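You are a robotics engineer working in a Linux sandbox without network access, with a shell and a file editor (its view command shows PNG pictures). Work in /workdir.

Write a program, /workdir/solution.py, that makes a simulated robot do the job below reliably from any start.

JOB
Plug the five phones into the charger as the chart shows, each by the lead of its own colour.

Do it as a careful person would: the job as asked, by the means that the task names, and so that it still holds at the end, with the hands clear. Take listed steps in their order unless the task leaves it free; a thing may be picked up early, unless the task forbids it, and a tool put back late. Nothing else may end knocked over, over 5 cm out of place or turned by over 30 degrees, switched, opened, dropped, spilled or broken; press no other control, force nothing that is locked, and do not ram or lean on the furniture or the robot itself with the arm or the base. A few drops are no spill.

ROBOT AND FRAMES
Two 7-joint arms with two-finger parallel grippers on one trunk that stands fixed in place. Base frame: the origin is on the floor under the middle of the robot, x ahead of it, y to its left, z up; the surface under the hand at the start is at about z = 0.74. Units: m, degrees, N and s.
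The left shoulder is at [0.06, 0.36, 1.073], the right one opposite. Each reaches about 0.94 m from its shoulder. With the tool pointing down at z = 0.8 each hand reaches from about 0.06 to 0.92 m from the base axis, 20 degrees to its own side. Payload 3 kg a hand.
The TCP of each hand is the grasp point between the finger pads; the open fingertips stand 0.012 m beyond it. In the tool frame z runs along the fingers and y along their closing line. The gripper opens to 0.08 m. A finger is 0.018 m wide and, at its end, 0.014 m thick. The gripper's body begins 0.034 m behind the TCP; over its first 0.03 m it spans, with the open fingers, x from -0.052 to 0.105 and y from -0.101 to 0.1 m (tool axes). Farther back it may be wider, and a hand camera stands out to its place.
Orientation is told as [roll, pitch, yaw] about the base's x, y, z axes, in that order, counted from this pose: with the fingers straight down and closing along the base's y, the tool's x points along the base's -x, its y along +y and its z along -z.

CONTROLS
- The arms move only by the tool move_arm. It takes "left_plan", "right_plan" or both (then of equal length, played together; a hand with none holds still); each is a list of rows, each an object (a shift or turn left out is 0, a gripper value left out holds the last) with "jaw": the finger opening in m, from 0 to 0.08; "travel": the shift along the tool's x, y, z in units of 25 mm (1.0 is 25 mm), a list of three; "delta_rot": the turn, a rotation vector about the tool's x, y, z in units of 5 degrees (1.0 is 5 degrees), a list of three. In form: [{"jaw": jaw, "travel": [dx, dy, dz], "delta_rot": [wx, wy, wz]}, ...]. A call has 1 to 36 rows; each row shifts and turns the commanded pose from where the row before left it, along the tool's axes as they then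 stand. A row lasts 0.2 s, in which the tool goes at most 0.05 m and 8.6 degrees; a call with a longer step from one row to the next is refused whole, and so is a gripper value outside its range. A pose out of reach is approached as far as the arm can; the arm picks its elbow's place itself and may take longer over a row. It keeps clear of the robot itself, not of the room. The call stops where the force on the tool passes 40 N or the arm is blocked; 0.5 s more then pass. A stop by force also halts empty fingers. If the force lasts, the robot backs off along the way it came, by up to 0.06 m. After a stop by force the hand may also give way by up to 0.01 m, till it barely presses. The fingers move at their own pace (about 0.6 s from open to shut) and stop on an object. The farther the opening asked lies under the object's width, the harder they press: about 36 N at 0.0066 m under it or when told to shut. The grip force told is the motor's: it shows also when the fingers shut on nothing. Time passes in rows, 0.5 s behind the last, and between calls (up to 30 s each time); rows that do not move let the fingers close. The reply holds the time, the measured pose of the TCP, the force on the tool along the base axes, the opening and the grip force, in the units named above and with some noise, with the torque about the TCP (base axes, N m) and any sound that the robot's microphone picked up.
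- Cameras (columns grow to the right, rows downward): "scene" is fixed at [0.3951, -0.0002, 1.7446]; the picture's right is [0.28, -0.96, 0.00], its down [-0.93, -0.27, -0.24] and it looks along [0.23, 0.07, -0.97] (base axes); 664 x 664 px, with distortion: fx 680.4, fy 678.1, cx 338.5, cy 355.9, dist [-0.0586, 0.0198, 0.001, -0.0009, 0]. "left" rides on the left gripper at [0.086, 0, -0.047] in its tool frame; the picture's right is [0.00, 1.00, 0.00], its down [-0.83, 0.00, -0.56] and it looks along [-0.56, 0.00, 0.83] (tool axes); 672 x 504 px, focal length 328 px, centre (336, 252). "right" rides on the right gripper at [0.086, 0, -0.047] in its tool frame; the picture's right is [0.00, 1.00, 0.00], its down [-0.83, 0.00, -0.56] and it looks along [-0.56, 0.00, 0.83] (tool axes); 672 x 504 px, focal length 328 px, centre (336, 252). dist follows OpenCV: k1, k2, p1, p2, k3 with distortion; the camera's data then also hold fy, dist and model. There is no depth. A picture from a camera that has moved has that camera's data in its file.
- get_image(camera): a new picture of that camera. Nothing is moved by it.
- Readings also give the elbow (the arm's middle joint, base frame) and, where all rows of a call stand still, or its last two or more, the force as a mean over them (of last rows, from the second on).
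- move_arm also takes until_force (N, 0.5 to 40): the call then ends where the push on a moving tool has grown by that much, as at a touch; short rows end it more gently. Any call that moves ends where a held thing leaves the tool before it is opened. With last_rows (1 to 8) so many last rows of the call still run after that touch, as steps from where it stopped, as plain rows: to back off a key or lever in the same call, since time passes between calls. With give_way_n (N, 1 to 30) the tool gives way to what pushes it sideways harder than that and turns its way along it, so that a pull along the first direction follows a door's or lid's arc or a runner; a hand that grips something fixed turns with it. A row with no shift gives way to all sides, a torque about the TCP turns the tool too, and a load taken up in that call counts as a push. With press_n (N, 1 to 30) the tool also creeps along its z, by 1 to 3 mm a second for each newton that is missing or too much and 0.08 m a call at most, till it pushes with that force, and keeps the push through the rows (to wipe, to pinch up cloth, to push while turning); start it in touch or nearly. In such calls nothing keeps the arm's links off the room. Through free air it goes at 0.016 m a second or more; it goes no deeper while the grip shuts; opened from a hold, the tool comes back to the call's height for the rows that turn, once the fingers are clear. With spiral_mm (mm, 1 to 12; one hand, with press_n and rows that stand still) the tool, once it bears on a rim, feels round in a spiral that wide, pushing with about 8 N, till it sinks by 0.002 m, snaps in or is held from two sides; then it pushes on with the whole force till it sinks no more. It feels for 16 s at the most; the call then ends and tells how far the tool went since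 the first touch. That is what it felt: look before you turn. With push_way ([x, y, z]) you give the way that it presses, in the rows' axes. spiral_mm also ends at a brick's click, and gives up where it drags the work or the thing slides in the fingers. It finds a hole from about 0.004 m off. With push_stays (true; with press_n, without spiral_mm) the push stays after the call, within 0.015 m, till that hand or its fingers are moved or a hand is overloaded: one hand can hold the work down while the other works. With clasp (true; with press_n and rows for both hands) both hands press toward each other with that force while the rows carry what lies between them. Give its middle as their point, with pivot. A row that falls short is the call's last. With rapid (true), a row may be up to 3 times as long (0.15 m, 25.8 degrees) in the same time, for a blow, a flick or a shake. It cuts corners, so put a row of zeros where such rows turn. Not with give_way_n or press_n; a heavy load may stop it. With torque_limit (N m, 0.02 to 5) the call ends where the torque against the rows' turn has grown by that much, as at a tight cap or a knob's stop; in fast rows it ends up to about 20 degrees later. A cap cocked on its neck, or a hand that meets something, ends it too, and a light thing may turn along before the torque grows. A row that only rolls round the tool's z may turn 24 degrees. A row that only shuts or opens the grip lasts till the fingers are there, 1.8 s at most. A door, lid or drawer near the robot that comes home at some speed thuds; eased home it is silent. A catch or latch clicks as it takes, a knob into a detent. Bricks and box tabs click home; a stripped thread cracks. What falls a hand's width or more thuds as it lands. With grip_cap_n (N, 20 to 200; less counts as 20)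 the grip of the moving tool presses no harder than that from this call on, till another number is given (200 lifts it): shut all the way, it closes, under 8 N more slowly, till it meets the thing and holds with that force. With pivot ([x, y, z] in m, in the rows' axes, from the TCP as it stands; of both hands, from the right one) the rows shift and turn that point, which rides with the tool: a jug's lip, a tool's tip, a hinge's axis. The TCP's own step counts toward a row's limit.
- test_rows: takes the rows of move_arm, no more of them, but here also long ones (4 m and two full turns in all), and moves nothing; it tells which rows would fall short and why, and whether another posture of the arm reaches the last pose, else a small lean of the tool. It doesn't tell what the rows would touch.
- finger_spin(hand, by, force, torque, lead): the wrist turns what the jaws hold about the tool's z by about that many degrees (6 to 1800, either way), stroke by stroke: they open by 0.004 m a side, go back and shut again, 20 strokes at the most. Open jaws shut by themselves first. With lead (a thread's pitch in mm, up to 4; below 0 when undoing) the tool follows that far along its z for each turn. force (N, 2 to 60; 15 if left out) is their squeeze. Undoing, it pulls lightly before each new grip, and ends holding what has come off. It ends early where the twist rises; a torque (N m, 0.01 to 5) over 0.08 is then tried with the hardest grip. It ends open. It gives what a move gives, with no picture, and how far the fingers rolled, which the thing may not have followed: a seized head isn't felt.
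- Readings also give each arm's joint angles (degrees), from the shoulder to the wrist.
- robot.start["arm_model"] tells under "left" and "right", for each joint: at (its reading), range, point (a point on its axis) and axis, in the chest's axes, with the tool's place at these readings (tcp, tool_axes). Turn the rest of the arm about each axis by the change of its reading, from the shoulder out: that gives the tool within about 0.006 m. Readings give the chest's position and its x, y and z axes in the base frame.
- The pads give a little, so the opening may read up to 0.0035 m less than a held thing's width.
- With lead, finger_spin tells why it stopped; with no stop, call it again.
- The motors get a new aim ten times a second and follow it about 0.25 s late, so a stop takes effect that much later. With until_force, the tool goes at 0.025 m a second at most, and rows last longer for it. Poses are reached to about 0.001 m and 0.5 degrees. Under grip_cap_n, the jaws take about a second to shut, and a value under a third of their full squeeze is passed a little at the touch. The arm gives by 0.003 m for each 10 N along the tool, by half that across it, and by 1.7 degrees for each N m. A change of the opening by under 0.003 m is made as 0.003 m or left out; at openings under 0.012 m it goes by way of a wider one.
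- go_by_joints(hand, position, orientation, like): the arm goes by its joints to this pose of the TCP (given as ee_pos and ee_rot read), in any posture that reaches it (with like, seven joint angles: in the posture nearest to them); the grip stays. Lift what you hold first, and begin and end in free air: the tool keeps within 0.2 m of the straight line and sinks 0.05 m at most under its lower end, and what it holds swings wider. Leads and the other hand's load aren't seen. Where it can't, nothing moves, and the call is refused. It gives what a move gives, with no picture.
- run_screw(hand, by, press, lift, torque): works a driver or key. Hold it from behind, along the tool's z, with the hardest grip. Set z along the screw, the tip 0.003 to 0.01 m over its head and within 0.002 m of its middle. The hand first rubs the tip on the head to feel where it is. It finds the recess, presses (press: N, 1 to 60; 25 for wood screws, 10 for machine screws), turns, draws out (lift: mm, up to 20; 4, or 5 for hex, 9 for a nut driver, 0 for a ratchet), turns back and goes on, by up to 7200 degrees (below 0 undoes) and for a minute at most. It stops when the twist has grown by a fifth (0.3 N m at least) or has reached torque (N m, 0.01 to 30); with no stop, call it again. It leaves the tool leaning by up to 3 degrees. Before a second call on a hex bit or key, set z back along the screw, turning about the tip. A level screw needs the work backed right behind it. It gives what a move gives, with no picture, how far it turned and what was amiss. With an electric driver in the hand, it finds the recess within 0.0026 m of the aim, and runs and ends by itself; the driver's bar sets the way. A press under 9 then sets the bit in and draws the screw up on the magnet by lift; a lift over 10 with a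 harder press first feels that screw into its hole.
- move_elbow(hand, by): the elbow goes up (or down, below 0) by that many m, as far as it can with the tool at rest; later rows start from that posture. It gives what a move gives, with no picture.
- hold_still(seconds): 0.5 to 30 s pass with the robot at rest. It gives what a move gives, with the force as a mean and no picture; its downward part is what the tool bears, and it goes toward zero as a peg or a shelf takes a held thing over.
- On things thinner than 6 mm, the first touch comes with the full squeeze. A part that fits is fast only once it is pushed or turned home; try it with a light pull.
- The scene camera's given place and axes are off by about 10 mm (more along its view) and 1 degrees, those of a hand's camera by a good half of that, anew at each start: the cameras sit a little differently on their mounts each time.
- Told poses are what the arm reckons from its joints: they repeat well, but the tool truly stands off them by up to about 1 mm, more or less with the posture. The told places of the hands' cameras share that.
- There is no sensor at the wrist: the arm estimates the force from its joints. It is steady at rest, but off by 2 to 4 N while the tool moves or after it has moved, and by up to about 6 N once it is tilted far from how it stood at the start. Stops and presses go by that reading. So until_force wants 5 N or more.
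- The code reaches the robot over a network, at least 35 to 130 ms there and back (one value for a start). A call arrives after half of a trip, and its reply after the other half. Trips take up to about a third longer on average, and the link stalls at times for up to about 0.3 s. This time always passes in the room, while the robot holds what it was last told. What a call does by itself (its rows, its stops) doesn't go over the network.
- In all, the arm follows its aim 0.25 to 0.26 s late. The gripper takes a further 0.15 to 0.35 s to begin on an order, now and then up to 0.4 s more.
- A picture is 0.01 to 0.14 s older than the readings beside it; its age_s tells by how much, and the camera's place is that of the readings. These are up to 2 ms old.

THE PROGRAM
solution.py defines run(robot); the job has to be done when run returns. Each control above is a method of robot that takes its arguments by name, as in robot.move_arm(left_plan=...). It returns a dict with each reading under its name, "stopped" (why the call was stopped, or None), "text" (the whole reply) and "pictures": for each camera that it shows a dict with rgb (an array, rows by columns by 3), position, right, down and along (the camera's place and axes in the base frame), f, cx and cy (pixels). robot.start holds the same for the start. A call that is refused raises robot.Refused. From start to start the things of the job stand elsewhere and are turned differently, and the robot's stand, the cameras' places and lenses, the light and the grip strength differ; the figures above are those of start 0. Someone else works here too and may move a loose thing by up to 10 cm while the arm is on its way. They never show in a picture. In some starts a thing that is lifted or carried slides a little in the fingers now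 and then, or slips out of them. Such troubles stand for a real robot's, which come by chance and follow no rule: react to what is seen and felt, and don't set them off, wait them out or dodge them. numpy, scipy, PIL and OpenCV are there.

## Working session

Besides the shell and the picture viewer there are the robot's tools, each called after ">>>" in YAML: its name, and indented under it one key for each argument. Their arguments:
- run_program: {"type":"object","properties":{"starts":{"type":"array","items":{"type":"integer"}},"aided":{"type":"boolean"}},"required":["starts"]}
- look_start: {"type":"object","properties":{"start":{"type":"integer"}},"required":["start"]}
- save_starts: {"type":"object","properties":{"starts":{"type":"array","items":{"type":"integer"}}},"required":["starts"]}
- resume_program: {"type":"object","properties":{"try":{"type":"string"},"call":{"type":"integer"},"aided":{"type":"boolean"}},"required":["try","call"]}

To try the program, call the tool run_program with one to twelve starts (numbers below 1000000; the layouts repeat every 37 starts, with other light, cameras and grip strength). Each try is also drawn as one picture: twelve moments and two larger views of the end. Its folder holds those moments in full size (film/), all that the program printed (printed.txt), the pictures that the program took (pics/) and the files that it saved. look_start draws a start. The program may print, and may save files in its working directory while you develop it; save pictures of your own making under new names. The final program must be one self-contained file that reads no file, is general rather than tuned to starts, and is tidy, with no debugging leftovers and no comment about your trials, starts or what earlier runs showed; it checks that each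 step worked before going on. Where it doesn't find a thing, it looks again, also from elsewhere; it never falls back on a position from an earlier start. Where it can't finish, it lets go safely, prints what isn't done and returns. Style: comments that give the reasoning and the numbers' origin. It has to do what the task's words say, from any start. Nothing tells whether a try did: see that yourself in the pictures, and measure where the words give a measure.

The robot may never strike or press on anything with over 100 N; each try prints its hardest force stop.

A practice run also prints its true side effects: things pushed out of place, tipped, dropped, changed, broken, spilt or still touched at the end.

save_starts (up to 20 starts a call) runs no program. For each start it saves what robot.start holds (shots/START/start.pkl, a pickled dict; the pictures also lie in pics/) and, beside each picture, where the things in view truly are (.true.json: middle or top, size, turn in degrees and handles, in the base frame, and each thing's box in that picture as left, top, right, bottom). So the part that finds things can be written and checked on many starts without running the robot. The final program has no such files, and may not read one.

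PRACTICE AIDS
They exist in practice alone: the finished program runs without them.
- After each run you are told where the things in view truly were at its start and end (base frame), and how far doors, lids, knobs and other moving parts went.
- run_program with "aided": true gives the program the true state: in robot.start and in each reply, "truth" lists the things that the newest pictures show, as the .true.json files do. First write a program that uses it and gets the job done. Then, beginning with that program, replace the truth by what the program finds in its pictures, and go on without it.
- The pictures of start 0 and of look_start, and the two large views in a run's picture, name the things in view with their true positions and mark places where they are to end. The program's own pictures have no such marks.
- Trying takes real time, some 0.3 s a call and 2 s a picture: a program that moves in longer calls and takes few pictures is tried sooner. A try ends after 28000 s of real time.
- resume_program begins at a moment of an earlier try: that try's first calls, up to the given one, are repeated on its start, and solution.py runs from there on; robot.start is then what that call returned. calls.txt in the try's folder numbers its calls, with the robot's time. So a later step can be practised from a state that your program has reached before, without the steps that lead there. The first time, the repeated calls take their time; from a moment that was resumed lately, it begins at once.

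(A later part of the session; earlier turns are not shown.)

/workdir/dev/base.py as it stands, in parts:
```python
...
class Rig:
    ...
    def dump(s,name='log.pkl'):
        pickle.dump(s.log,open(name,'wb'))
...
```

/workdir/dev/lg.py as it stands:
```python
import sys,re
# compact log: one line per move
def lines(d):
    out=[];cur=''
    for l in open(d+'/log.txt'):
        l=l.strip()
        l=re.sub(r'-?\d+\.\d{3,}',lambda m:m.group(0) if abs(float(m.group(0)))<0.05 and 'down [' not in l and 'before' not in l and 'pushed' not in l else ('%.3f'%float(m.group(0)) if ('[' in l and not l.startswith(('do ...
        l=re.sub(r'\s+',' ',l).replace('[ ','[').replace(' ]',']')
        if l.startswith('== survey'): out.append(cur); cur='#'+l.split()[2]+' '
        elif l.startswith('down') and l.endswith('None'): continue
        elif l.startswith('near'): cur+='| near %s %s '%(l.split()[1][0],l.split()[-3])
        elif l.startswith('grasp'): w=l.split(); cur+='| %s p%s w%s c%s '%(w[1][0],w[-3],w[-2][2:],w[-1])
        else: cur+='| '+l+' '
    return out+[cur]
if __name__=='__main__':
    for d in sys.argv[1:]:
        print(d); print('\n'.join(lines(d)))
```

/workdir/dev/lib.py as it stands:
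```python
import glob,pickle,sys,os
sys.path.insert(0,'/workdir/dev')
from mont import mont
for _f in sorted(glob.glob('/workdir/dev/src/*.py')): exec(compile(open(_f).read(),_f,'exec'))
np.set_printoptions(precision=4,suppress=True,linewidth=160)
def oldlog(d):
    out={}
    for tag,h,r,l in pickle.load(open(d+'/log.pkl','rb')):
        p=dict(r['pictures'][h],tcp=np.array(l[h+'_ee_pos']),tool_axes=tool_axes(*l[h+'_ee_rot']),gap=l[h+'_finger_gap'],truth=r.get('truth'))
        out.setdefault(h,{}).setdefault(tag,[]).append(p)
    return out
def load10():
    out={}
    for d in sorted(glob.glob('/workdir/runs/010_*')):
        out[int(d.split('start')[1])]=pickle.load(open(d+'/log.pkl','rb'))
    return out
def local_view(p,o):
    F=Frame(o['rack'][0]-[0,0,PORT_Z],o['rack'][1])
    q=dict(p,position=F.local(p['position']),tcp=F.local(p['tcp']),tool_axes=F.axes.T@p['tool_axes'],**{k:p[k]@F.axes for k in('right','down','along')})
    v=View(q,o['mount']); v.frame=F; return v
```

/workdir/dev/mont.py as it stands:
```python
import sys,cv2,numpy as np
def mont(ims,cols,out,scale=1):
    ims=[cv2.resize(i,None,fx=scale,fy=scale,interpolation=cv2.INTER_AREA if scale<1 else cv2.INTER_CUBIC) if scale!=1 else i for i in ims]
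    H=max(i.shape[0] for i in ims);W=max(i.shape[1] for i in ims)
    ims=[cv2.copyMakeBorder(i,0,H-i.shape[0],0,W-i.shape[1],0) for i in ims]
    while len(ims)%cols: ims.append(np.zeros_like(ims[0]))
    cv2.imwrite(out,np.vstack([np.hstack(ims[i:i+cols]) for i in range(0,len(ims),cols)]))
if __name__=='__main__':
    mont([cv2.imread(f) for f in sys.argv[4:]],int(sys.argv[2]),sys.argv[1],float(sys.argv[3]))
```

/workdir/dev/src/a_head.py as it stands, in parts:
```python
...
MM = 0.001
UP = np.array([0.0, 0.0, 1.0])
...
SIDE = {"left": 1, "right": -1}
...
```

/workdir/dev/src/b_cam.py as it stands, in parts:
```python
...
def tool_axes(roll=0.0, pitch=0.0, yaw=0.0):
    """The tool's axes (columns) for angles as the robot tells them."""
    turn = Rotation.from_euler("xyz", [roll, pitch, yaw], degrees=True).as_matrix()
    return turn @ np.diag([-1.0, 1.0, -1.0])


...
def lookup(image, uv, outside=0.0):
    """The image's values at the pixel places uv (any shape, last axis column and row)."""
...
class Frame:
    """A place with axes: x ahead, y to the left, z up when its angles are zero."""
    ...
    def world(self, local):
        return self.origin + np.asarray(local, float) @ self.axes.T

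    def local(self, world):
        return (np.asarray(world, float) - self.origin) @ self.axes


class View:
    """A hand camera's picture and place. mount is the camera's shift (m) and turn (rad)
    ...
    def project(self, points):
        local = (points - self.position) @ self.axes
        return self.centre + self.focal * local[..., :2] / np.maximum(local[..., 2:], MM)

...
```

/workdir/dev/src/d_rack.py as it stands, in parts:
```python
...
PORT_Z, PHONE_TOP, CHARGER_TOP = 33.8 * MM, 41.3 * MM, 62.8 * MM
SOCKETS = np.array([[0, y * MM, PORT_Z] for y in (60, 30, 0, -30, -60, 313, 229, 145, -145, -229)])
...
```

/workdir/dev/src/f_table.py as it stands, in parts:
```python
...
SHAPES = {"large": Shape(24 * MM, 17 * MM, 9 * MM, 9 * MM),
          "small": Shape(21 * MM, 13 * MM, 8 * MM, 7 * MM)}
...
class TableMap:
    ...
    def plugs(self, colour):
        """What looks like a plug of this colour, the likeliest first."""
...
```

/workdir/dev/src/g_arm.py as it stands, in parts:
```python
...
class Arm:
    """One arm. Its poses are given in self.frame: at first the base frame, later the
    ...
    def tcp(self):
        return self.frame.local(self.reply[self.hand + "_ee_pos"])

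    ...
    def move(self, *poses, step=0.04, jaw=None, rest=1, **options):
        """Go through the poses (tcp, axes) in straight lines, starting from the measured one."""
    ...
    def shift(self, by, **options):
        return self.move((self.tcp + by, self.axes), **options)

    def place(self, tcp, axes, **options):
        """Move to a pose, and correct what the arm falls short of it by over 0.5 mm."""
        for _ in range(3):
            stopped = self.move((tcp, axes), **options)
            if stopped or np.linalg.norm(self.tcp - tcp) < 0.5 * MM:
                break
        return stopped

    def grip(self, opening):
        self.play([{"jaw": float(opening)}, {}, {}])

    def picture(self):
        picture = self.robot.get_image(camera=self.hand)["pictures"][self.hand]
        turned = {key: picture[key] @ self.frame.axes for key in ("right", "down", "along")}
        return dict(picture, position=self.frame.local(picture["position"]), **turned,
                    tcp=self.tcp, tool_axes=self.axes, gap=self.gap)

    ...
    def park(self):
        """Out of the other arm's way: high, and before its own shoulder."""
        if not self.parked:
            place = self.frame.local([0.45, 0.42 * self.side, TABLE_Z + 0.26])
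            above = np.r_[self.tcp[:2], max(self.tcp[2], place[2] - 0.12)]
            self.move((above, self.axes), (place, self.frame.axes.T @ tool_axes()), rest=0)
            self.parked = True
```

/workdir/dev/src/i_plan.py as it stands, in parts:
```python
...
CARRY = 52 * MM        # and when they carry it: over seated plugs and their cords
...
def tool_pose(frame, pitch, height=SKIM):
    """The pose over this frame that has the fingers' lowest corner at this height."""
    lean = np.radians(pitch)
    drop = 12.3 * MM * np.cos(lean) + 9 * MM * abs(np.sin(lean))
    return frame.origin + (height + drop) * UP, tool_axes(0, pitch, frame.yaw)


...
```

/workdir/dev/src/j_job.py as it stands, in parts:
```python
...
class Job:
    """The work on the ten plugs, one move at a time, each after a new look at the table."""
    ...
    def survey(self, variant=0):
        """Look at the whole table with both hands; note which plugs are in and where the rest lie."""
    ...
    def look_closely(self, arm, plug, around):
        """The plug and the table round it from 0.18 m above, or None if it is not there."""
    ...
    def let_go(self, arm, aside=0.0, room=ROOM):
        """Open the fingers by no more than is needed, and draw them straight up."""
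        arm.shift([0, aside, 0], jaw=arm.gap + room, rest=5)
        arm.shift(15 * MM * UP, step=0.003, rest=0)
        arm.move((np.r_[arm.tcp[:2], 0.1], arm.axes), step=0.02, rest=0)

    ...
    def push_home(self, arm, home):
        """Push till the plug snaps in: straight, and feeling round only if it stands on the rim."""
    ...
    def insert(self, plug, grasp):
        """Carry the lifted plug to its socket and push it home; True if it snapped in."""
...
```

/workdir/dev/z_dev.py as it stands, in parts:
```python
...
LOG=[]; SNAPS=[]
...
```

```bash
cd /workdir && python3 dev/lg.py runs/013_start8 runs/013_start10 | sed 's/stopped in row [0-9]* ([a-z]* hand): the force on the tool changed by as much as was asked; the/TOUCH/g' | cut -c1-260
```

```text
runs/013_start8

#0 | red small [-0.128 0.345] -2.25 left True 0.0 | near s 0.96 | T p-10 w013 c0.0 | gap 0.012 | before [-8.48 -0.49 0.16] 0.012 | pushed 22 [-0.3 -0.0 0.4] True [-0.2, -9.7, 0.3] 
#1 | white small [-0.14 -0.15] 7.75 right True 0.0 | near l 0.9 | near s 0.85 | T p-10 w013 c0.0 | gap 0.012 | before [-8.95 -0.11 0.16] 0.012 | pushed 22 [-1.06 0.41 0.86] True [0.0, -9.7, -0.1] 
#2 | yellow small [-0.142 0.2] 6.25 left True 0.0 | near s 0.95 | T p-10 w013 c0.0 | gap 0.0123 | before [-9.5 0.52 -0.14] 0.0123 | pushed 22 [-0.7 -0.41 -0.24] True [0.0, -9.6, 0.3] 
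#3 | blue large [-0.023 -0.061] -7.86 right False 0.0 | near l 0.9 | F p-16 w004 c0.0 | gap 0.0027 | put down at [-0.155 -0.035] -9.25 
#4 | yellow large [-0.125 0.126] -27.75 left True 0.0 | near l 0.95 | T p-10 w017 c0.0 | gap 0.0162 | before [-11.22 -0.47 -0.64] 0.0162 | pushed 22 [-3.72 -0.09 0.36] False [0.2, -9.6, -0.1] | pushed 30 [0.98 -0.41 0.06] True [0.4, -9.0, -0.3] 
#5 | green large [-0.028 0.046] 24.5 left False 0.0 | near l 0.94 | F p-10 w004 c0.0 | gap 0.0027 | put down at [-0.207 -0.03] 25.25 
#6 | green small [-0.101 0.081] 22.5 left True 0.0 | near s 0.96 | T p-10 w013 c0.0 | gap 0.0123 | before [-9.13 0.32 -0.84] 0.0123 | pushed 22 [-0.83 -0.21 -0.24] True [-0.1, -9.6, -0.2] 
#7 | blue small [-0.033 -0.123] -13.75 right False 0.0 | near s 0.95 | F p-16 w004 c0.0 | gap 0.0027 | put down at [-0.141 -0.105] -12.25 
#8 | blue small [-0.105 -0.112] -12.25 right True 0.0 | near s 0.97 | T p-10 w013 c0.0 | gap 0.0123 | before [-8.9e+00 -7.2e-03 -6.4e-01] 0.0123 | pushed 22 [-3.1 0.4 -0.64] False [-0.4, -9.7, -0.1] | pushed 30 [0.7 0.31 -0.84] True [-0.4, -9.3, -0.1] 
#9 | green large [-0.075 0.004] 17.0 left False 0.0 | near l 0.81 | F p-10 w004 c0.0 | gap 0.0027 | put down at [-0.154 -0.082] 14.5 
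#10 | white large [-0.206 -0.079] 90.0 right False 0.0 | near l 0.75 | near l 0.86 | F p-10 w004 c0.0 | gap 0.0027 | put down at [-0.169 -0.205] -87.0 
#11 | white large [-0.17 -0.177] 90.0 right True 0.0 | near l 0.78 | T p-10 w017 c0.0 | gap 0.0162 | before [-10.39 -0.51 -0.84] 0.0162 | pushed 22 [-6.6 -0.11 -0.54] False [-0.2, -9.4, 0.2] | pushed 18 4 [-5.9 0.3 -1.24] False [0.5, -10.5, -0.6] | put down at
#12 | white large [-0.109 -0.229] 58.5 right True 0.0 | near l 0.85 | T p-10 w017 c0.0 | gap 0.0162 | before [-10.2 0.09 0.16] 0.0162 | pushed 22 [-5.6 0.4 0.66] False [-0.4, -9.2, 0.1] | pushed 18 4 [-4.4 0.2 2.36] False [2.0, -8.9, -0.7] | pushed 30 [-1.7 0.
#13 | green large [-0.116 -0.086] -10.5 left True 0.0 | near l 0.96 | T p-10 w017 c0.0 | gap 0.0162 | before [-11.0 0.0248 -0.0] 0.0162 | pushed 22 [-4.74 -0.29 0.46] False [-0.2, -9.7, 0.5] | pushed 30 [0.4 -0.0 0.6] True [-0.1, -9.4, 0.4] 
#14 | red large [-0.13 0.28] 3.0 left True 0.0 | near l 0.96 | T p-10 w017 c0.0 | gap 0.0162 | before [-10.65 0.42 0.16] 0.0162 | pushed 22 [-4.56 0.21 -0.44] False [0.3, -9.4, -0.1] | pushed 30 [0.3 0.5 -0.3] True [0.3, -9.3, -0.1] 
#15 | white large [-0.067 -0.216] 12.25 right True 13.5 | near l 0.89 | F p-10 w004 c0.0 | gap 0.0024 | put down at [-0.107 -0.2] 10.0 
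#16 | white large [-0.078 -0.194] 15.5 right True 0.0 | near l 0.88 | T p-10 w017 c0.0 | gap 0.0162 | before [-10.8 -0.2 -0.0] 0.0162 | pushed 22 [-5.7 0.4 -0.04] False [-0.2, -9.6, 0.0] | pushed 18 4 [-4.5 -0.1 0.96] False [2.3, -9.4, -0.4] | pushed 30 [0.4 -
#17 | blue large [-0.061 0.011] -33.5 left False 81.0 | near s 0.68 | F p-10 w004 c173.25 | gap 0.0033 | put down at [-0.198 0.029] -15.5 | not plugged green large 
#18 | blue large [-0.125 0.009] -23.5 left False 47.25 | near l 0.95 | F p-10 w004 c60.75 | gap 0.0033 | put down at [-0.17 -0.002] -19.25 
#19 | blue large [-0.128 -0.015] -32.7 left False 9.0 | near l 0.97 | F p-10 w017 c18.0 | gap 0.0162 | put down at [-0.15 -0.033] -32.25 
#20 | green large [-0.087 0.023] 37.0 left False 0.0 | near l 0.84 | F p-10 w004 c6.75 | gap 0.0024 | put down at [-0.139 -0.005] 35.5 
#21 | green large [-0.114 0.008] 33.0 left True 4.5 | near l 0.94 | T p-10 w017 c0.0 | gap 0.0162 
#22 | green large [-0.098 0.018] 32.25 left False 0.0 | near l 0.89 | F p-10 w004 c0.0 | gap 0.0021 | put down at [-0.152 -0.003] 32.4 
#23 | green large [-0.111 0.005] 23.75 left True 0.0 | near l 0.97 | T p-10 w017 c0.0 | gap 0.0162 | caught [-8.94 -0.56 -1.64] | caught [-8.23 0.64 -0.84] | caught [-8.84 -0.56 -0.14] | caught [-8.43 0.94 -0.14] | caught [-8.440 -1.458 0.058] | put down at [-
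#24 | blue large [-0.186 -0.037] -64.0 left False 0.0 | near l 0.96 | F p-10 w017 c49.5 | gap 0.0162 | put down at [-0.166 0.012] -65.0 
#25 | blue large [-0.16 0.011] -43.5 right True 0.0 | near l 0.95 | T p-10 w017 c0.0 | gap 0.0162 | before [-11.14 -0.41 0.36] 0.0162 | pushed 22 [-6.74 -0.21 0.76] False [-0.1, -9.6, 0.1] | pushed 18 4 [-4.14 -0.6 3.46] False [0.8, -7.8, 0.4] | pushed 30 [0.0
#26 
#27 
#28 
runs/013_start10

#0 | blue large [-0.045 -0.03] 2.0 right True 0.0 | near l 0.95 | T p-16 w017 c0.0 | gap 0.0164 | before [-11.19 0.24 -0.1] 0.0164 | pushed 22 [-3.39 0.42 0.3] False [-0.2, -15.5, 0.2] | pushed 30 [1.41 0.3 0.1] True [-0.2, -15.1, 0.3] 
#1 | white small [-0.059 -0.233] -32.25 right True 0.0 | near l 0.91 | near s 0.9 | T p-10 w013 c0.0 | gap 0.0123 | before [-9.73 0.23 -0.47] 0.0123 | pushed 22 [-0.4 -0.1 -0.2] True [0.1, -9.8, 0.3] 
#2 | red small [-0.088 0.358] 12.25 left True 0.0 | near s 0.96 | T p-10 w013 c0.0 | gap 0.0123 | before [-9.03 -0.28 -0.46] 0.0123 | pushed 22 [-0.4 -0.18 -0.3] True [0.4, -10.0, 0.3] 
#3 | yellow small [-0.156 0.12] -9.25 left True 0.0 | near s 0.97 | T p-10 w013 c0.0 | gap 0.0123 | before [-8.79 -0.08 0.24] 0.0123 | pushed 22 [-0.2 0.22 -0.1] True [0.2, -9.9, -0.2] 
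#4 | white large [-0.022 -0.18] -39.25 right False 0.0 | near s 0.49 | near l 0.89 | F p-16 w004 c0.0 | gap 0.0028 | put down at [-0.155 -0.047] -34.0 
#5 | green small [-0.109 0.049] 7.86 right False 0.0 | near l 0.88 | near s 0.83 | F p-10 w004 c0.0 | gap 0.0028 | put down at [-0.261 0.036] 2.5 
#6 | green small [-0.188 0.041] -1.8 right True 0.0 | near s 0.95 | T p-10 w013 c0.0 | gap 0.0123 | before [-8.4 -0.1 -0.5] 0.0123 | pushed 22 [1.05 0.3 -0.17] True [-0.3, -9.8, 0.4] 
#7 | blue small [-0.108 0.077] 72.79 right False 0.0 | near s 0.95 | F p-10 w004 c0.0 | gap 0.0024 | put down at [-0.164 -0.131] 72.25 
#8 | white large [-0.066 -0.1] 18.5 right True 0.0 | near l 0.89 | T p-10 w017 c0.0 | gap 0.0164 | before [-10.71 0.94 -0.27] 0.0161 | pushed 22 [-6.61 0.63 0.03] False [-0.1, -9.7, -0.4] | pushed 18 4 [-5.72 -1.08 2.53] False [1.1, -8.6, 1.2] | put down at [-
#9 | white large [-0.116 -0.147] 20.0 right True 0.0 | near l 0.83 | T p-10 w017 c0.0 | gap 0.0164 | before [-11.01 -0.46 0.63] 0.0164 | pushed 22 [-3.71 -0.18 0.33] False [0.3, -9.8, 0.1] | pushed 30 [1.39 0.1 -0.77] True [0.3, -9.3, 0.2] 
#10 | yellow large [-0.162 0.066] -56.25 right False 0.0 | near l 0.93 | F p-10 w004 c0.0 | gap 0.0024 | put down at [-0.134 0.121] -56.25 
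#11 | yellow large [-0.12 0.101] -56.25 right True 0.0 | near l 0.94 | T p-10 w017 c0.0 | gap 0.0164 | before [-11.53 0.74 0.03] 0.0161 | pushed 22 [-5.73 0.22 0.63] False [0.1, -9.5, 0.0] | pushed 18 4 [-4.53 -0.08 3.93] False [1.1, -9.4, 0.5] | pushed 30 [-3
#12 | blue small [-0.166 -0.009] 120.75 right False 0.0 | near s 0.96 | F p-10 w013 c0.0 | gap 0.0123 | put down at [-0.098 -0.136] -60.75 
#13 | yellow large [-0.03 0.158] -9.1 left False 18.0 | near l 0.95 | F p-10 w004 c29.25 | gap 0.0024 | put down at [-0.095 0.193] -9.25 
#14 | yellow large [-0.051 0.186] 1.0 right True 0.0 | near l 0.96 | T p-10 w017 c0.0 | gap 0.0164 | before [-10.7 -0.6 -0.1] 0.0161 | pushed 22 [-0.0 0.0 0.026] True [0.0, -9.6, 0.3] 
#15 | green large [-0.115 -0.015] -47.75 right True 0.0 | near l 0.95 | T p-10 w017 c0.0 | gap 0.0164 | before [-10.65 0.74 0.43] 0.0164 | pushed 22 [-6.65 0.83 0.33] False [-0.2, -9.2, 0.1] | pushed 18 4 [-5.66 -0.18 3.23] False [1.5, -8.8, 0.5] | put down at
#16 | green large [-0.13 0.004] -47.75 right True 0.0 | near l 0.94 | F p-10 w017 c2.25 | gap 0.0164 | put down at [-0.116 0.085] -49.0 
#17 | green large [-0.115 0.077] -35.88 right False 6.75 | near l 0.94 | F p-10 w004 c0.0 | gap 0.0028 | put down at [-0.146 0.131] -39.25 
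#18 | green large [-0.107 0.098] -37.0 right True 0.0 | near l 0.95 | T p-10 w017 c0.0 | gap 0.0164 | before [-10.4 -0.5 -0.1] 0.0161 | pushed 22 [-2.86 -0.08 0.33] False [-0.1, -10.0, 0.2] | pushed 30 [1.25 0.11 0.23] True [-0.1, -9.6, 0.3] 
#19 | red large [-0.073 0.295] 21.0 right True 0.0 | near l 0.95 | T p-10 w017 c0.0 | gap 0.0161 | before [-11.47 1.14 0.13] 0.0161 | pushed 22 [-4.38 0.22 0.83] False [-0.1, -9.6, -0.1] | pushed 30 [0.92 0.41 0.73] True [-0.2, -9.5, -0.1] 
#20 | blue small [-0.104 -0.127] 143.75 right False 65.25 | near s 0.95 | F p-10 w013 c0.0 | gap 0.0123 | put down at [-0.069 -0.179] -37.5 
#21 | blue small [-0.092 -0.142] 154.5 right False 33.75 | near s 0.95 | F p-10 w013 c0.0 | gap 0.0123 | put down at [-0.142 -0.108] -26.25 
#22 | blue small [-0.138 -0.11] 154.75 right False 0.0 | near s 0.97 | F p-10 w013 c0.0 | gap 0.0123 | put down at [-0.134 -0.028] -25.25 
#23 | blue small [-0.135 -0.028] 131.2 right False 0.0 | near s 0.97 | F p-10 w013 c0.0 | gap 0.0123 | put down at [-0.134 0.008] -52.25 
#24 | blue small [-0.135 0.008] 111.2 right False 0.0 | near s 0.97 | F p-10 w013 c0.0 | gap 0.0123 | put down at [-0.134 -0.028] -72.25 
#25 | not plugged green small 
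#26 
#27 
```

```bash
cd /workdir && python3 dev/mont.py /tmp/m.png 2 0.7 runs/013_start2/map{00,04,09,15}.png runs/013_start7/map{00,07}.png runs/013_start10/map{00,07}.png runs/013_start8/map{00,17}.png; python3 - <<'E'
import pickle,glob,numpy as np
s=pickle.load(open(glob.glob('/workdir/shots/*/start.pkl')[0],'rb'))
for h in ('left','right'):
    m=s['arm_model'][h]; print(h,np.round(m['at'],1),np.round(m['range'],0).tolist())
E
```

```text
left [ 7.80e+00 -1.90e+00  2.50e+00  1.25e+02  1.00e-01  5.69e+01  1.02e+01] [[-164.0, 164.0], [-99.0, 99.0], [-164.0, 164.0], [6.0, 174.0], [-164.0, 164.0], [-33.0, 179.0], [-209.0, 119.0]]
right [ 14.2 -14.    8.2 129.9   2.2  64.   21.2] [[-164.0, 164.0], [-99.0, 99.0], [-164.0, 164.0], [6.0, 174.0], [-164.0, 164.0], [-33.0, 179.0], [-209.0, 119.0]]
```

View /tmp/m.png

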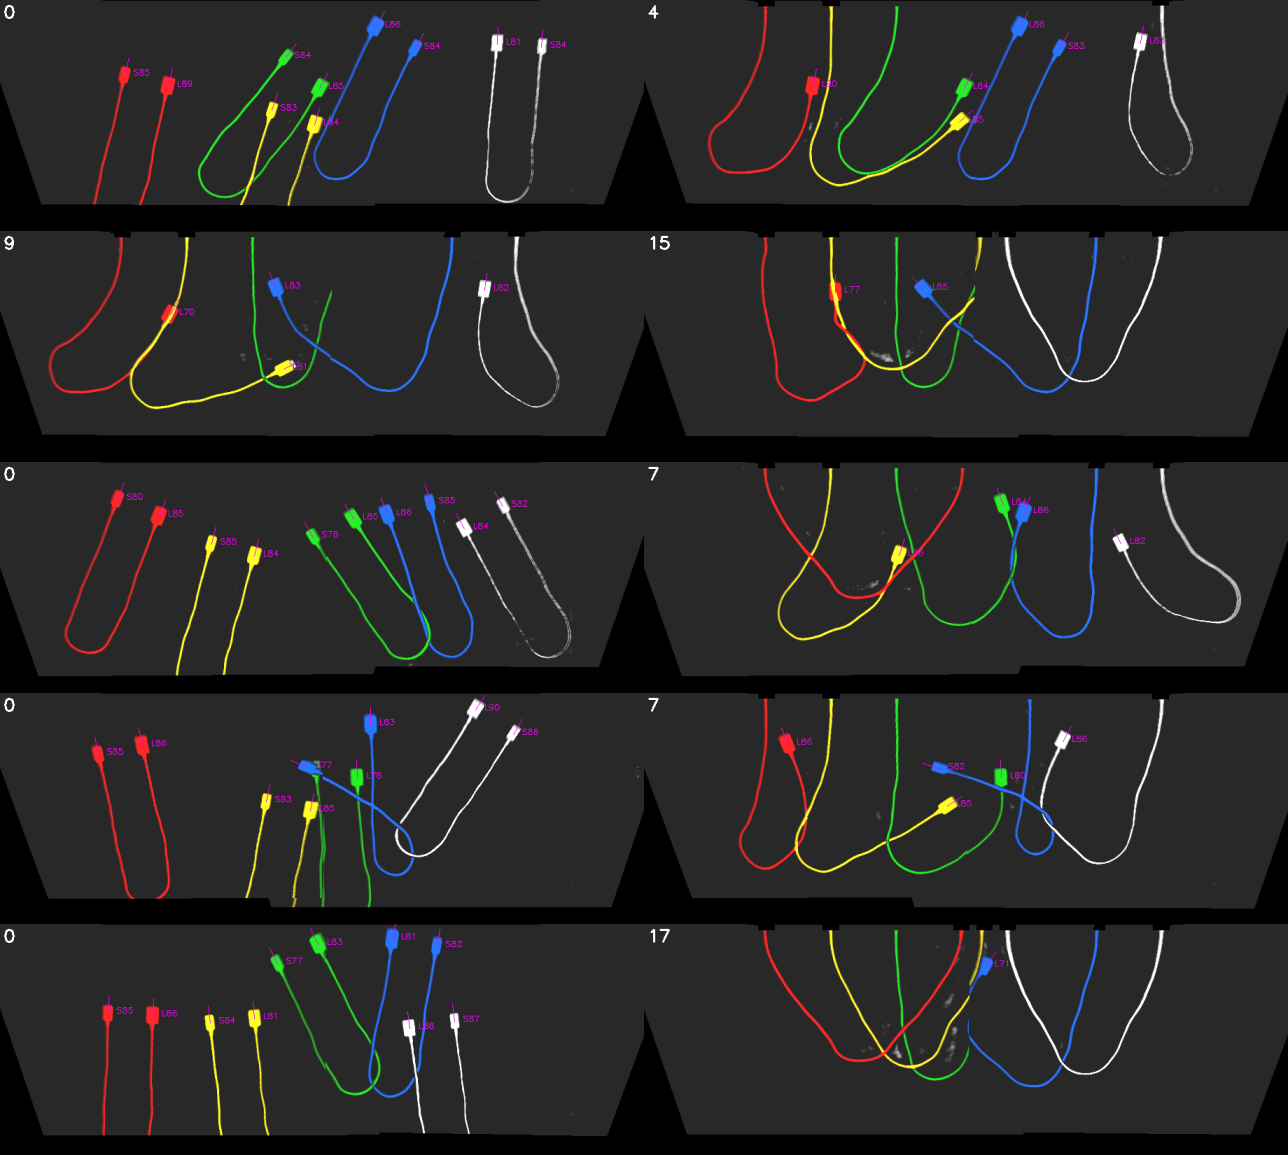

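```bash
cd /workdir && ls runs/013_start2 runs/013_start2/film | head -70 | tr '\n' ' '; head -30 runs/013_start2/calls.txt | cut -c1-150; cat dev/src/b_cam.py | head -60; cat dev/src/h_setup.py
```

```text
runs/013_start2: calls.txt film film.png log.txt map00.png map01.png map02.png map03.png map04.png map05.png map06.png map07.png map08.png map09.png map10.png map11.png map12.png map13.png map14.png map15.png map16.png map17.png map18.png map19.png map20.png map21.png map22.png map23.png map24.png map25.png map26.png map27.png map28.png map29.png map30.png pics printed.txt solution.py state.pkl  runs/013_start2/film: 00_0s.png 01_42s.png 02_84s.png 03_120s.png 04_172s.png 05_243s.png 06_377s.png 07_523s.png 08_682s.png 09_799s.png 10_936s.png 11_1085s.png 1 2.2 s move_arm
2 3.8 s move_arm
3 6.3 s move_arm
4 6.4 s get_image
5 8.2 s move_arm
6 8.2 s get_image
7 10.6 s move_arm
8 10.7 s get_image
9 14.0 s move_arm
10 16.6 s move_arm
11 16.6 s get_image
12 18.6 s move_arm
13 18.7 s get_image
14 21.0 s move_arm
15 21.1 s get_image
16 24.4 s move_arm
17 29.8 s move_arm
18 29.9 s get_image
19 32.4 s move_arm
20 32.4 s get_image
21 34.0 s move_arm
22 34.1 s get_image
23 35.8 s move_arm
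24 35.8 s get_image
25 37.3 s move_arm
26 37.3 s get_image
27 41.7 s move_arm
28 45.2 s move_arm
29 45.3 s get_image
30 47.0 s move_arm

# ---------------------------------------------------------------- geometry and pictures

def tool_axes(roll=0.0, pitch=0.0, yaw=0.0):
    """The tool's axes (columns) for angles as the robot tells them."""
    turn = Rotation.from_euler("xyz", [roll, pitch, yaw], degrees=True).as_matrix()
    return turn @ np.diag([-1.0, 1.0, -1.0])


def unit(v):
    return v / np.maximum(np.linalg.norm(v, axis=-1, keepdims=True), 1e-12)


def wrap(angle):
    return (angle + 180.0) % 360.0 - 180.0


def bearing(v):
    return np.degrees(np.arctan2(v[1], v[0]))


def grid(*axes):
    """All combinations of the given values, as an array of shape (n1, n2, ..., len(axes))."""
    return np.stack(np.meshgrid(*axes, indexing="ij"), axis=-1)


def lookup(image, uv, outside=0.0):
    """The image's values at the pixel places uv (any shape, last axis column and row)."""
    flat = np.asarray(uv, np.float32).reshape(-1, 2)
    count = len(flat)
    # OpenCV's maps may not be over 32767 long, so the points are folded into rows.
    flat = np.pad(flat, ((0, -count % 256), (0, 0))).reshape(-1, 256, 2)
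    values = cv2.remap(image, flat, None, cv2.INTER_LINEAR,
                       borderMode=cv2.BORDER_CONSTANT, borderValue=(outside,) * 4)
    tail = image.shape[2:]
    return values.reshape((-1,) + tail)[:count].reshape(np.shape(uv)[:-1] + tail)


def blur(image, sigma):
    return cv2.GaussianBlur(image, (0, 0), sigma)


class Frame:
    """A place with axes: x ahead, y to the left, z up when its angles are zero."""

    def __init__(self, origin, yaw=0.0, pitch=0.0, roll=0.0):
        self.origin = np.array(origin, float)
        self.yaw, self.pitch, self.roll = yaw, pitch, roll
        self.axes = Rotation.from_euler("xyz", [roll, pitch, yaw], degrees=True).as_matrix()

    def world(self, local):
        return self.origin + np.asarray(local, float) @ self.axes.T

    def local(self, world):
        return (np.asarray(world, float) - self.origin) @ self.axes


class View:
    """A hand camera's picture and place. mount is the camera's shift (m) and turn (rad)
    from its told place, in its own axes."""

# ---------------------------------------------------------------- getting to know the place

class Unfinished(Exception):
    """The job cannot be carried on; the message says why."""


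def calibrate_on_pads(arm):
    """A first mount for the camera, from the pads seen shut and open against the table."""
    for x, y in ((0.46, 0.20), (0.49, 0.10), (0.46, 0.30), (0.52, 0.25)):
        arm.move((np.array([x, y * arm.side, TABLE_Z + 0.16]), tool_axes(pitch=22)), jaw=0.0, rest=3)
        shut = arm.picture()
        arm.grip(OPEN)
        found = find_pads([shut, arm.picture()])
        if found:
            arm.mount, arm.pad_edges = found
            return
    raise Unfinished(f"the {arm.hand} camera does not show the finger pads")


def locate_rack(arms):
    """Calibrate both cameras roughly and find the rack, from other poses if need be."""
    for x, y, z in ((0.58, 0.10, 0.25), (0.52, 0.16, 0.31), (0.64, 0.16, 0.31)):
        views = []
        for arm in arms:
            if arm.pad_edges is None:
                calibrate_on_pads(arm)
            views.append(arm.look_from([x, y * arm.side, TABLE_Z + z], tool_axes(pitch=-10)))
            arm.park()
        rack = find_rack(views)
        if rack:
            return rack
    raise Unfinished("the charger and the phones were not found")


def calibrate_on_rack(arm, rack):
    """Fit mount and rack to near views of the sockets, so that what this arm's camera
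    and joints get wrong cancels out when it aims at one."""
    # Places of the TCP in the rack's frame (y toward the arm's own side), and its pitch.
    first = [(-0.10, 0.10, 0.134, -10), (-0.05, 0.23, 0.084, -10), (-0.05, 0.13, 0.084, -10),
             (-0.05, 0.02, 0.084, -10), (-0.10, 0.04, 0.084, -20)]
    more = [(-0.07, 0.06, 0.094, -15), (-0.04, 0.09, 0.104, 0), (-0.07, 0.18, 0.094, -15)]
    pictures = []
    for places in (first, more):
        for x, y, z, pitch in places:
            view = arm.look_from(rack.world([x, y * arm.side, z]), tool_axes(0, pitch, rack.yaw))
            pictures.append(view.picture)
        mount, fitted, agreeing = fit_rack(pictures, arm.pad_edges, arm.mount, rack)
        # Ten unknowns; twelve sightings give twenty-four numbers for them.
        if agreeing >= 12:
            arm.mount, arm.frame = mount, fitted
            return
    raise Unfinished(f"the {arm.hand} camera does not show the sockets")


def learn_sockets(arms):
    """The socket that each plug (colour, kind) belongs in."""
    for x, y, z, pitch in ((-0.02, 0.05, 0.30, -15), (-0.06, 0.10, 0.34, -22), (-0.04, 0.0, 0.25, -25)):
        views = []
        for arm in arms:
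            views.append(arm.look_from([x, y * arm.side + 0.02, z], tool_axes(pitch=pitch)))
            arm.park()
        phones = read_phones(views)
        charts = [chart for chart in map(read_chart, views) if chart]
        if phones and charts and charts[0] == charts[-1]:
            return {(colour, "large" if socket < 5 else "small"): socket
                    for socket, colour in enumerate(charts[0] + phones)}
    raise Unfinished("the chart or the phones' colours could not be read")
```

```bash
cd /workdir && cat dev/mk.sh; grep -n "== survey" runs/013_start7/log.txt | head -9; sed -n '60,103p' dev/src/b_cam.py; cat dev/src/a_head.py; awk 'NR>=30 && NR<=48' runs/013_start7/calls.txt | tr '\n' ';'
```

```text
#!/bin/bash
cd /workdir; cat dev/src/*.py $@ > solution.py; python3 -m py_compile solution.py && wc -l solution.py
1:== survey 0 [] t 73
9:== survey 1 [5] t 107
18:== survey 2 [5, 9] t 146
27:== survey 3 [5, 7, 9] t 186
35:== survey 4 [5, 6, 7, 9] t 218
42:== survey 5 [5, 6, 7, 9] t 250
50:== survey 6 [5, 6, 7, 8, 9] t 283
59:== survey 7 [0, 5, 6, 7, 8, 9] t 321
64:== survey 8 [0, 5, 6, 7, 8, 9] t 345
    from its told place, in its own axes."""

    def __init__(self, picture, mount):
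        self.picture = picture
        told = np.column_stack([picture["right"], picture["down"], picture["along"]])
        self.position = picture["position"] + told @ mount[:3]
        self.axes = told @ Rotation.from_rotvec(mount[3:]).as_matrix()
        self.focal = picture["f"]
        self.centre = np.array([picture["cx"], picture["cy"]])
        self.rgb = picture["rgb"]

    def grey(self):
        return self.rgb.astype(np.float32).mean(axis=2)

    def project(self, points):
        local = (points - self.position) @ self.axes
        return self.centre + self.focal * local[..., :2] / np.maximum(local[..., 2:], MM)

    def sees(self, points, margin=4):
        uv = self.project(points)
        size = np.array(self.rgb.shape[1::-1])
        return np.all((uv >= margin) & (uv < size - margin), axis=-1)

    def on_level(self, uv, z):
        """Where the lines of sight through the pixels uv meet the level z."""
        flat = (np.asarray(uv, float) - self.centre) / self.focal
        rays = flat @ self.axes[:, :2].T + self.axes[:, 2]
        return self.position + rays * (z - self.position[2]) / np.minimum(rays[..., 2:], -1e-3)


def in_tool_frame(picture):
    """The same picture, with the camera's told place given in the tool's axes."""
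    tcp, axes = picture["tcp"], picture["tool_axes"]
    turned = {key: picture[key] @ axes for key in ("right", "down", "along")}
    return dict(picture, position=(picture["position"] - tcp) @ axes, **turned)


def summit(values):
    """The place of the highest value along the last axis, refined by a parabola."""
    k = np.clip(values.argmax(axis=-1), 1, values.shape[-1] - 2)[..., None]
    before, top, after = (np.take_along_axis(values, k + i, -1)[..., 0] for i in (-1, 0, 1))
    bend = np.maximum(2 * top - before - after, 1e-9)
    return k[..., 0] + np.clip((after - before) / (2 * bend), -1, 1)

"""Plug five phones into a charger as its chart shows, each by the lead of its own colour.

1. Each hand calibrates its camera on its own finger pads and on the rack's ports.
2. The chart is read by comparing its digits with those on the charger.
3. Plug by plug: survey the table, choose the plug that lies most freely, look at it
   from near, pinch it by its sides, carry it to its port and push till it snaps.
4. All ten ports are looked at again; a plug that has come out is put back.

Units are metres, degrees and newtons. Sizes of things were measured by triangulation
with the hand cameras; those of the robot are from its description.
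"""
import itertools
from collections import namedtuple

import cv2
import numpy as np
from scipy import ndimage
from scipy.optimize import least_squares, linear_sum_assignment
from scipy.spatial.transform import Rotation

MM = 0.001
UP = np.array([0.0, 0.0, 1.0])
COLOURS = ("red", "yellow", "green", "blue", "white")
SIDE = {"left": 1, "right": -1}
TABLE_Z = 0.74

30 47.1 s move_arm;31 47.1 s get_image;32 48.7 s move_arm;33 48.8 s get_image;34 50.4 s move_arm;35 50.4 s get_image;36 51.8 s move_arm;37 51.9 s get_image;38 55.0 s move_arm;39 58.9 s move_arm;40 59.0 s get_image;41 62.8 s move_arm;42 65.5 s move_arm;43 65.6 s get_image;44 68.3 s move_arm;45 73.2 s move_arm;46 73.3 s get_image;47 75.2 s move_arm;48 75.3 s get_image;
```

```bash
cd /workdir && grep -nE "^[0-9]+ 3(19|20|21|22)\." runs/013_start7/calls.txt; cat > dev/xh.py <<'E'

def restore(robot, folder, seated):
    st=pickle.load(open('/workdir/runs/%s/state.pkl'%folder,'rb'))
    arms=[Arm(robot,h) for h in SIDE] if 'arm_model' in robot.start else None
    if arms is None:
        s0=pickle.load(open('/workdir/shots/0/start.pkl','rb'))
        for k in ('arm_model','chest position','chest axes'): robot.start.setdefault(k,s0[k])
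        arms=[Arm(robot,h) for h in SIDE]
    r=robot.hold_still(seconds=0.5)
    for a in arms:
        a.mount=st['mounts'][a.hand]; a.frame=Frame(*st['frames'][a.hand]); a.reply=r
    job=Job(arms,st['sockets']); job.seated=set(seated)
    return job
def shot(arm,name):
    v=View(arm.picture(),arm.mount); cv2.imwrite(name+'.png',v.rgb[...,::-1]); pickle.dump((v.picture,arm.mount),open(name+'.pkl','wb')); return v
E
cat > dev/x1.py <<'E'

def neck(plug, gapx=0.5*MM):
    return Frame(plug.frame.world([-SHAPES[plug.kind].length/2-9*MM-gapx,0,0]),plug.frame.yaw)
def run(robot):
    job=restore(robot,'013_start7',[0,5,6,7,8,9]); L,R=job.arms
    job.survey()
    # hand pictures
    L.park(); R.park()
    R.move((R.frame.local([0.52,-0.12,0.98]),tool_axes(0,0,0)),jaw=0.02)
    L.move((L.frame.local([0.52,0.13,0.97]),tool_axes(0,-50,-90)))
    for yaw in (0,90,45):
        R.move((R.tcp,tool_axes(0,0,yaw)),rest=2); shot(L,'hand%d'%yaw); print(yaw,R.tcp,R.reply['right_ee_pos'],R.reply['right_joint angles'])
        pickle.dump((R.tcp,R.axes,R.frame.origin,R.frame.yaw,L.frame.origin,L.frame.yaw),open('handpose%d.pkl'%yaw,'wb'))
    L.park(); R.move((R.tcp,tool_axes()))
    # neck grasp on white large
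    for key,pitch in ((('white','large'),0),(('blue','large'),-10)):
        job.survey()
        plug=job.plugs[key]
        plug,table=job.look_closely(R,plug,plug.frame)
        fr=neck(plug,1.5*MM); tcp,axes=tool_pose(fr,pitch,0.5*MM)
        R.move((tcp+CARRY*UP,axes),jaw=0.012,rest=2)
        print('down',R.move((tcp+12*MM*UP,axes),step=0.005,until_force=12),R.move((tcp,axes),step=0.002,until_force=12),(R.tcp-tcp)/MM)
        shot(R,key[0]+'_open'); R.grip(0); print('gap',R.gap); shot(R,key[0]+'_shut')
        R.shift([-0.02,0,0.05],step=0.012,rest=2); shot(R,key[0]+'_up')
        s=job.sockets[key]
        home,axes=tool_pose(Frame([-24*MM-10.5*MM,SOCKETS[s,1],0]),pitch,0.5*MM+PORT_Z-4.5*MM)
        before=home-[0.021,0,0]
        R.move((np.r_[before[:2],R.tcp[2]],axes),step=0.02); R.place(before,axes,step=0.005); shot(R,key[0]+'_before')
        print([ (t['name'],t.get('middle'),t.get('turn')) for t in R.reply.get('truth',[]) if key[0] in str(t.get('name')) ] )
        print(R.move((home-[0.011,0,0],axes),step=0.002,until_force=10))
        ok=job.push_home(R,home); print(key,ok,R.gap); shot(R,key[0]+'_after')
        if ok: job.seated.add(s)
        job.let_go(R)
    job.survey()
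    print('\n'.join(LOG))
E
dev/mk.sh dev/z_dev.py dev/xh.py dev/x1.py; ls shots | head -50 | tr '\n' ' '
```

```text
187:187 321.2 s move_arm
188:188 321.3 s get_image
1241 solution.py
0 1 10 11 12 13 14 15 16 17 18 19 2 20 21 22 23 24 25 26 27 28 29 3 30 31 32 33 34 35 36 4 5 6 7 8 9 
```

>>> resume_program:
  try: "013_start7"
  call: 188
  aided: true

```text
start 7: the program ran to its end; ended at 434 s after 75 calls; force stops 1, the hardest at 40 N; side effects: none; picture: runs/014_start7/film.png
truly, at the start (base frame, m): red charging lead middle [0.549, 0.193, 0.742]; red small plug middle [0.683, 0.174, 0.744], turned -112.0 degrees; red large plug middle [0.66, 0.115, 0.744], turned -112.0 degrees; yellow charging lead middle [0.484, 0.044, 0.742]; yellow small plug middle [0.62, 0.041, 0.744], turned -105.0 degrees; yellow large plug middle [0.604, -0.021, 0.744], turned -105.0 degrees; green charging lead middle [0.533, -0.203, 0.743]; green small plug middle [0.629, -0.102, 0.744], turned -58.0 degrees; green large plug middle [0.656, -0.159, 0.744], turned -58.0 degrees; blue charging lead middle [0.545, -0.28, 0.743]; blue small plug middle [0.678, -0.27, 0.744], turned -77.0 degrees; blue large plug middle [0.662, -0.208, 0.744], turned -70.0 degrees; white charging lead middle [0.542, -0.41, 0.742]; white small plug middle [0.673, -0.373, 0.744], turned -61.0 degrees; white large plug middle [0.642, -0.317, 0.744], turned -61.0 degrees; boxed battery middle [0.649, 0.36, 0.748], turned -90.0 degrees
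truly, at the end (base frame, m): red charging lead middle [0.61, 0.032, 0.758]; red small plug middle [0.726, 0.157, 0.774], turned -90.0 degrees; red large plug middle [0.727, -0.096, 0.774], turned -90.0 degrees; yellow charging lead middle [0.558, 0.083, 0.749]; yellow small plug middle [0.726, 0.073, 0.774], turned -90.0 degrees; yellow large plug middle [0.604, -0.022, 0.744], turned -109.0 degrees; green charging lead middle [0.589, -0.105, 0.75]; green small plug middle [0.726, -0.011, 0.774], turned -90.0 degrees; green large plug middle [0.689, -0.239, 0.745], turned -113.0 degrees; blue charging lead middle [0.592, -0.248, 0.748]; blue small plug middle [0.725, -0.301, 0.774], turned -90.0 degrees; blue large plug middle [0.717, -0.212, 0.744], turned -99.0 degrees; white charging lead middle [0.618, -0.283, 0.757]; white small plug middle [0.726, -0.385, 0.774], turned -90.0 degrees; white large plug middle [0.722, -0.191, 0.755], turned -75.0 degrees; boxed battery middle [0.649, 0.36, 0.748], turned -90.0 degrees
truly, parts that move: brown box right side turns from 90 (shut) to 0 (open) degrees: 0 at the start, 0 to 0 on the way, 0 at the end; brown box inner wall turns from 90 (shut) to 0 (open) degrees: -0 at the start, -0 to -0 on the way, -0 at the end
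0 [-0.21359713  0.03482811  0.23858006] [0.52, -0.121, 0.9786] [21.7, 2.0, 5.8, 130.8, -0.5, 47.5, 27.8]
90 [-0.21379712  0.03512812  0.23848006] [0.5198, -0.1207, 0.9785] [19.7, 1.8, 7.8, 131.1, 0.3, 46.9, -62.7]
45 [-0.21379712  0.03512812  0.23838006] [0.5198, -0.1207, 0.9784] [20.3, 1.9, 7.4, 130.9, -0.7, 47.2, -17.2]
down None None [ 0.02665347  0.21064536 -0.21993986]
gap 0.001
[('white charging lead', None, None), ('white small plug', None, None), ('white large plug', None, None)]
None
('white', 'large') False 0.001
down None None [0.99190787 0.36609647 2.70409118]
gap 0.0028
[('blue charging lead', None, None), ('blue small plug', None, None), ('blue large plug', None, None)]
None
('blue', 'large') False 0.0024
== survey 0 [0, 5, 6, 7, 8, 9] t 323
== survey 1 [0, 5, 6, 7, 8, 9] t 356
  near large [-0.117 -0.181] 26.25 0.89 pitch 15
  pushed 22 [-4.7   0.82 -2.02] False [-0.1, 0.6, 0.0]
  pushed 30 [-4.4   2.22 -3.82] False [-0.2, 1.2, 0.0]
== survey 2 [0, 5, 6, 7, 8, 9] t 395
  near large [-0.073 -0.042] -19.25 0.9 pitch 15
  pushed 22 [ 0.1   -0.277  0.504] False [0.1, -9.8, -0.2]
  pushed 30 [14.5   0.52  4.3 ] False [0.2, -9.9, -0.2]
== survey 3 [0, 5, 6, 7, 8, 9] t 433
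```

```bash
cd /workdir/runs/014_start7 && python3 ../../dev/mont.py /tmp/m.png 3 0.8 hand0.png hand90.png hand45.png; python3 - <<'E'
import cv2,sys
sys.path.insert(0,'/workdir/dev')
from mont import mont
ims=[cv2.imread(f'{c}_{n}.png')[130:400,230:450] for c in ('white','blue') for n in ('open','shut','up','before','after')]
mont(ims,5,'/tmp/m2.png',1.4)
E
```

```text
(no output)
```

View /tmp/m.png

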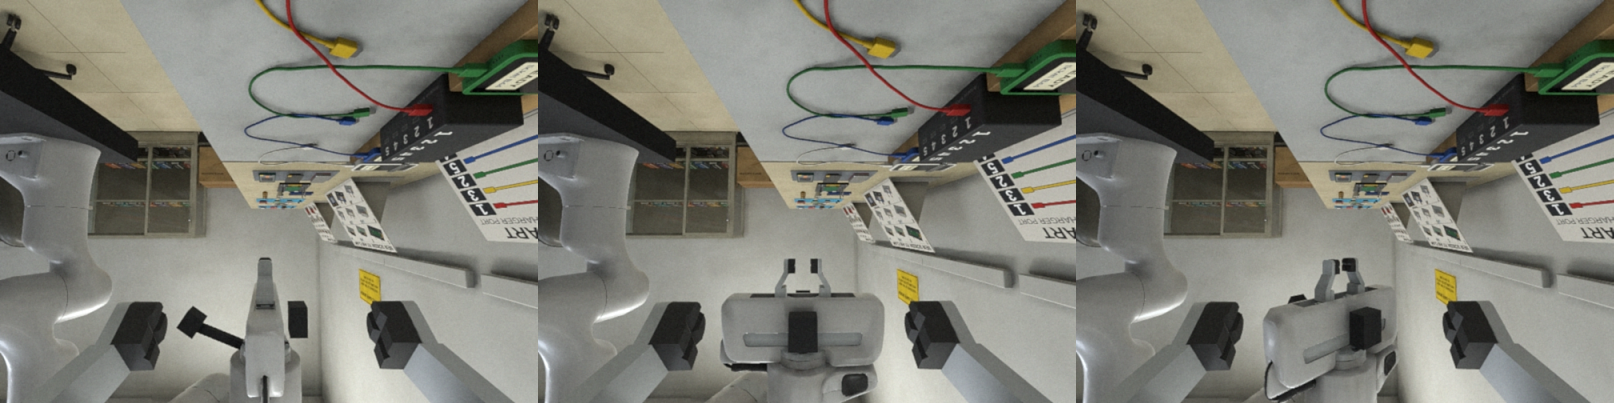

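View /tmp/m2.png

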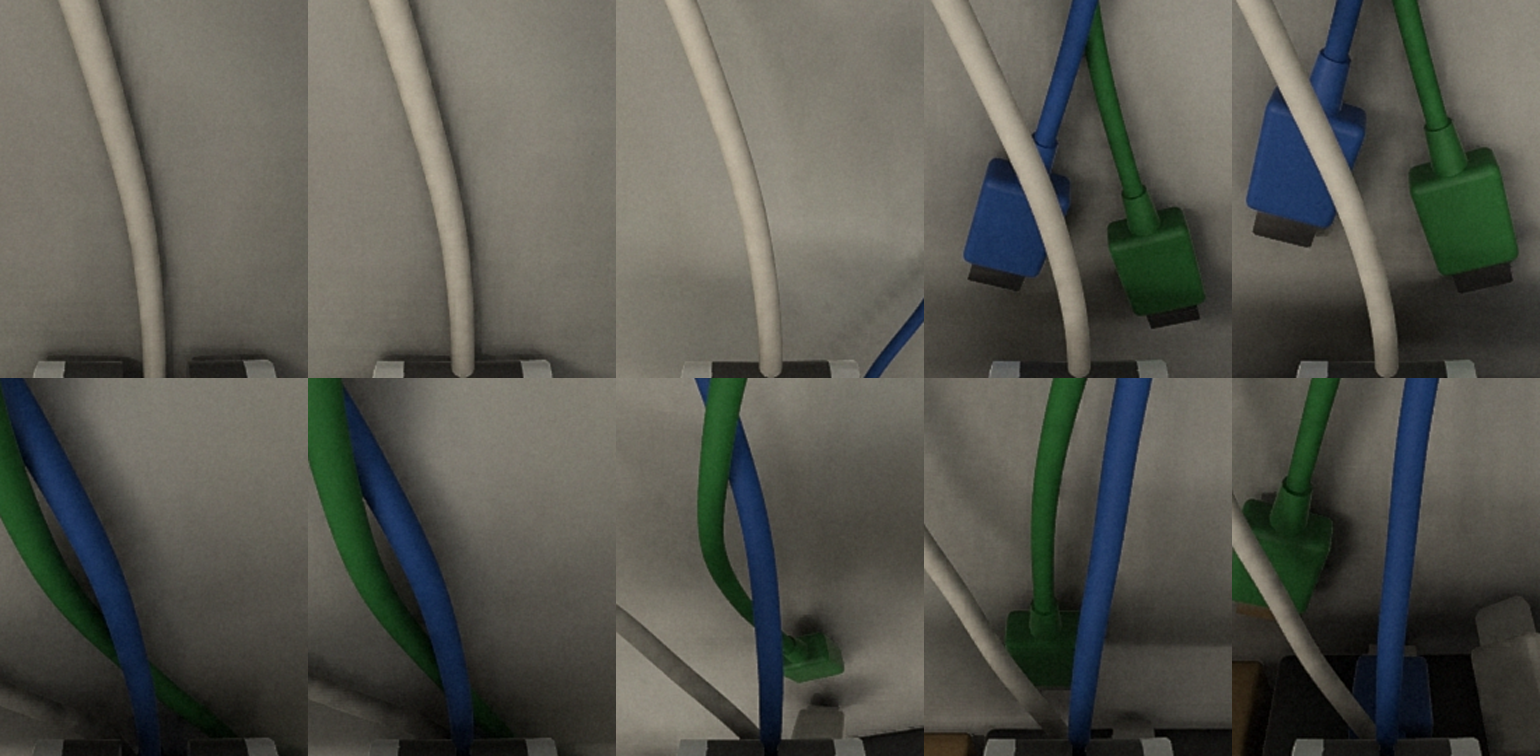

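```bash
cd /workdir/runs/014_start7 && python3 - <<'E'
import cv2,sys,pickle,numpy as np
sys.path.insert(0,'/workdir/dev')
from lib import *
from mont import mont
ims=[cv2.imread(f'{c}_{n}.png')[350:504,250:420] for c in ('white','blue') for n in ('open','shut','up','before','after')]
ims=[np.clip(i*1.5,0,255).astype(np.uint8) for i in ims]
mont(ims,5,'/tmp/m2.png',1.7)
outs=[]
for yaw in (0,90):
    pic,mount=pickle.load(open(f'hand{yaw}.pkl','rb')); v=View(pic,mount)
    tcp,axes,ro,ry,lo,ly=pickle.load(open(f'handpose{yaw}.pkl','rb'))
    FR,FL=Frame(ro,ry),Frame(lo,ly)
    a=np.arange(-120,120,0.4); z=np.arange(-110,20,0.4)
    P=np.zeros((len(z),len(a),3)); P[...,0 if yaw==0 else 1]=a[None]; P[...,2]=z[:,None]
    W=FL.local(FR.world(tcp+P*MM@axes.T))
    im=lookup(v.rgb,v.project(W))[...,::-1].copy()
    for k in range(-120,120,20): cv2.line(im,(int((k+120)/.4),0),(int((k+120)/.4),400),(0,0,255) if k else (0,255,0),1); cv2.putText(im,str(k),(int((k+120)/.4)+2,12),0,.4,(0,0,255))
    for k in range(-100,20,20): cv2.line(im,(0,int((k+110)/.4)),(600,int((k+110)/.4)),(255,0,0),1); cv2.putText(im,str(k),(2,int((k+110)/.4)-2),0,.4,(255,0,0))
    outs.append(im)
mont(outs,2,'/tmp/m.png',1.2)
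E
```

```text
(no output)
```

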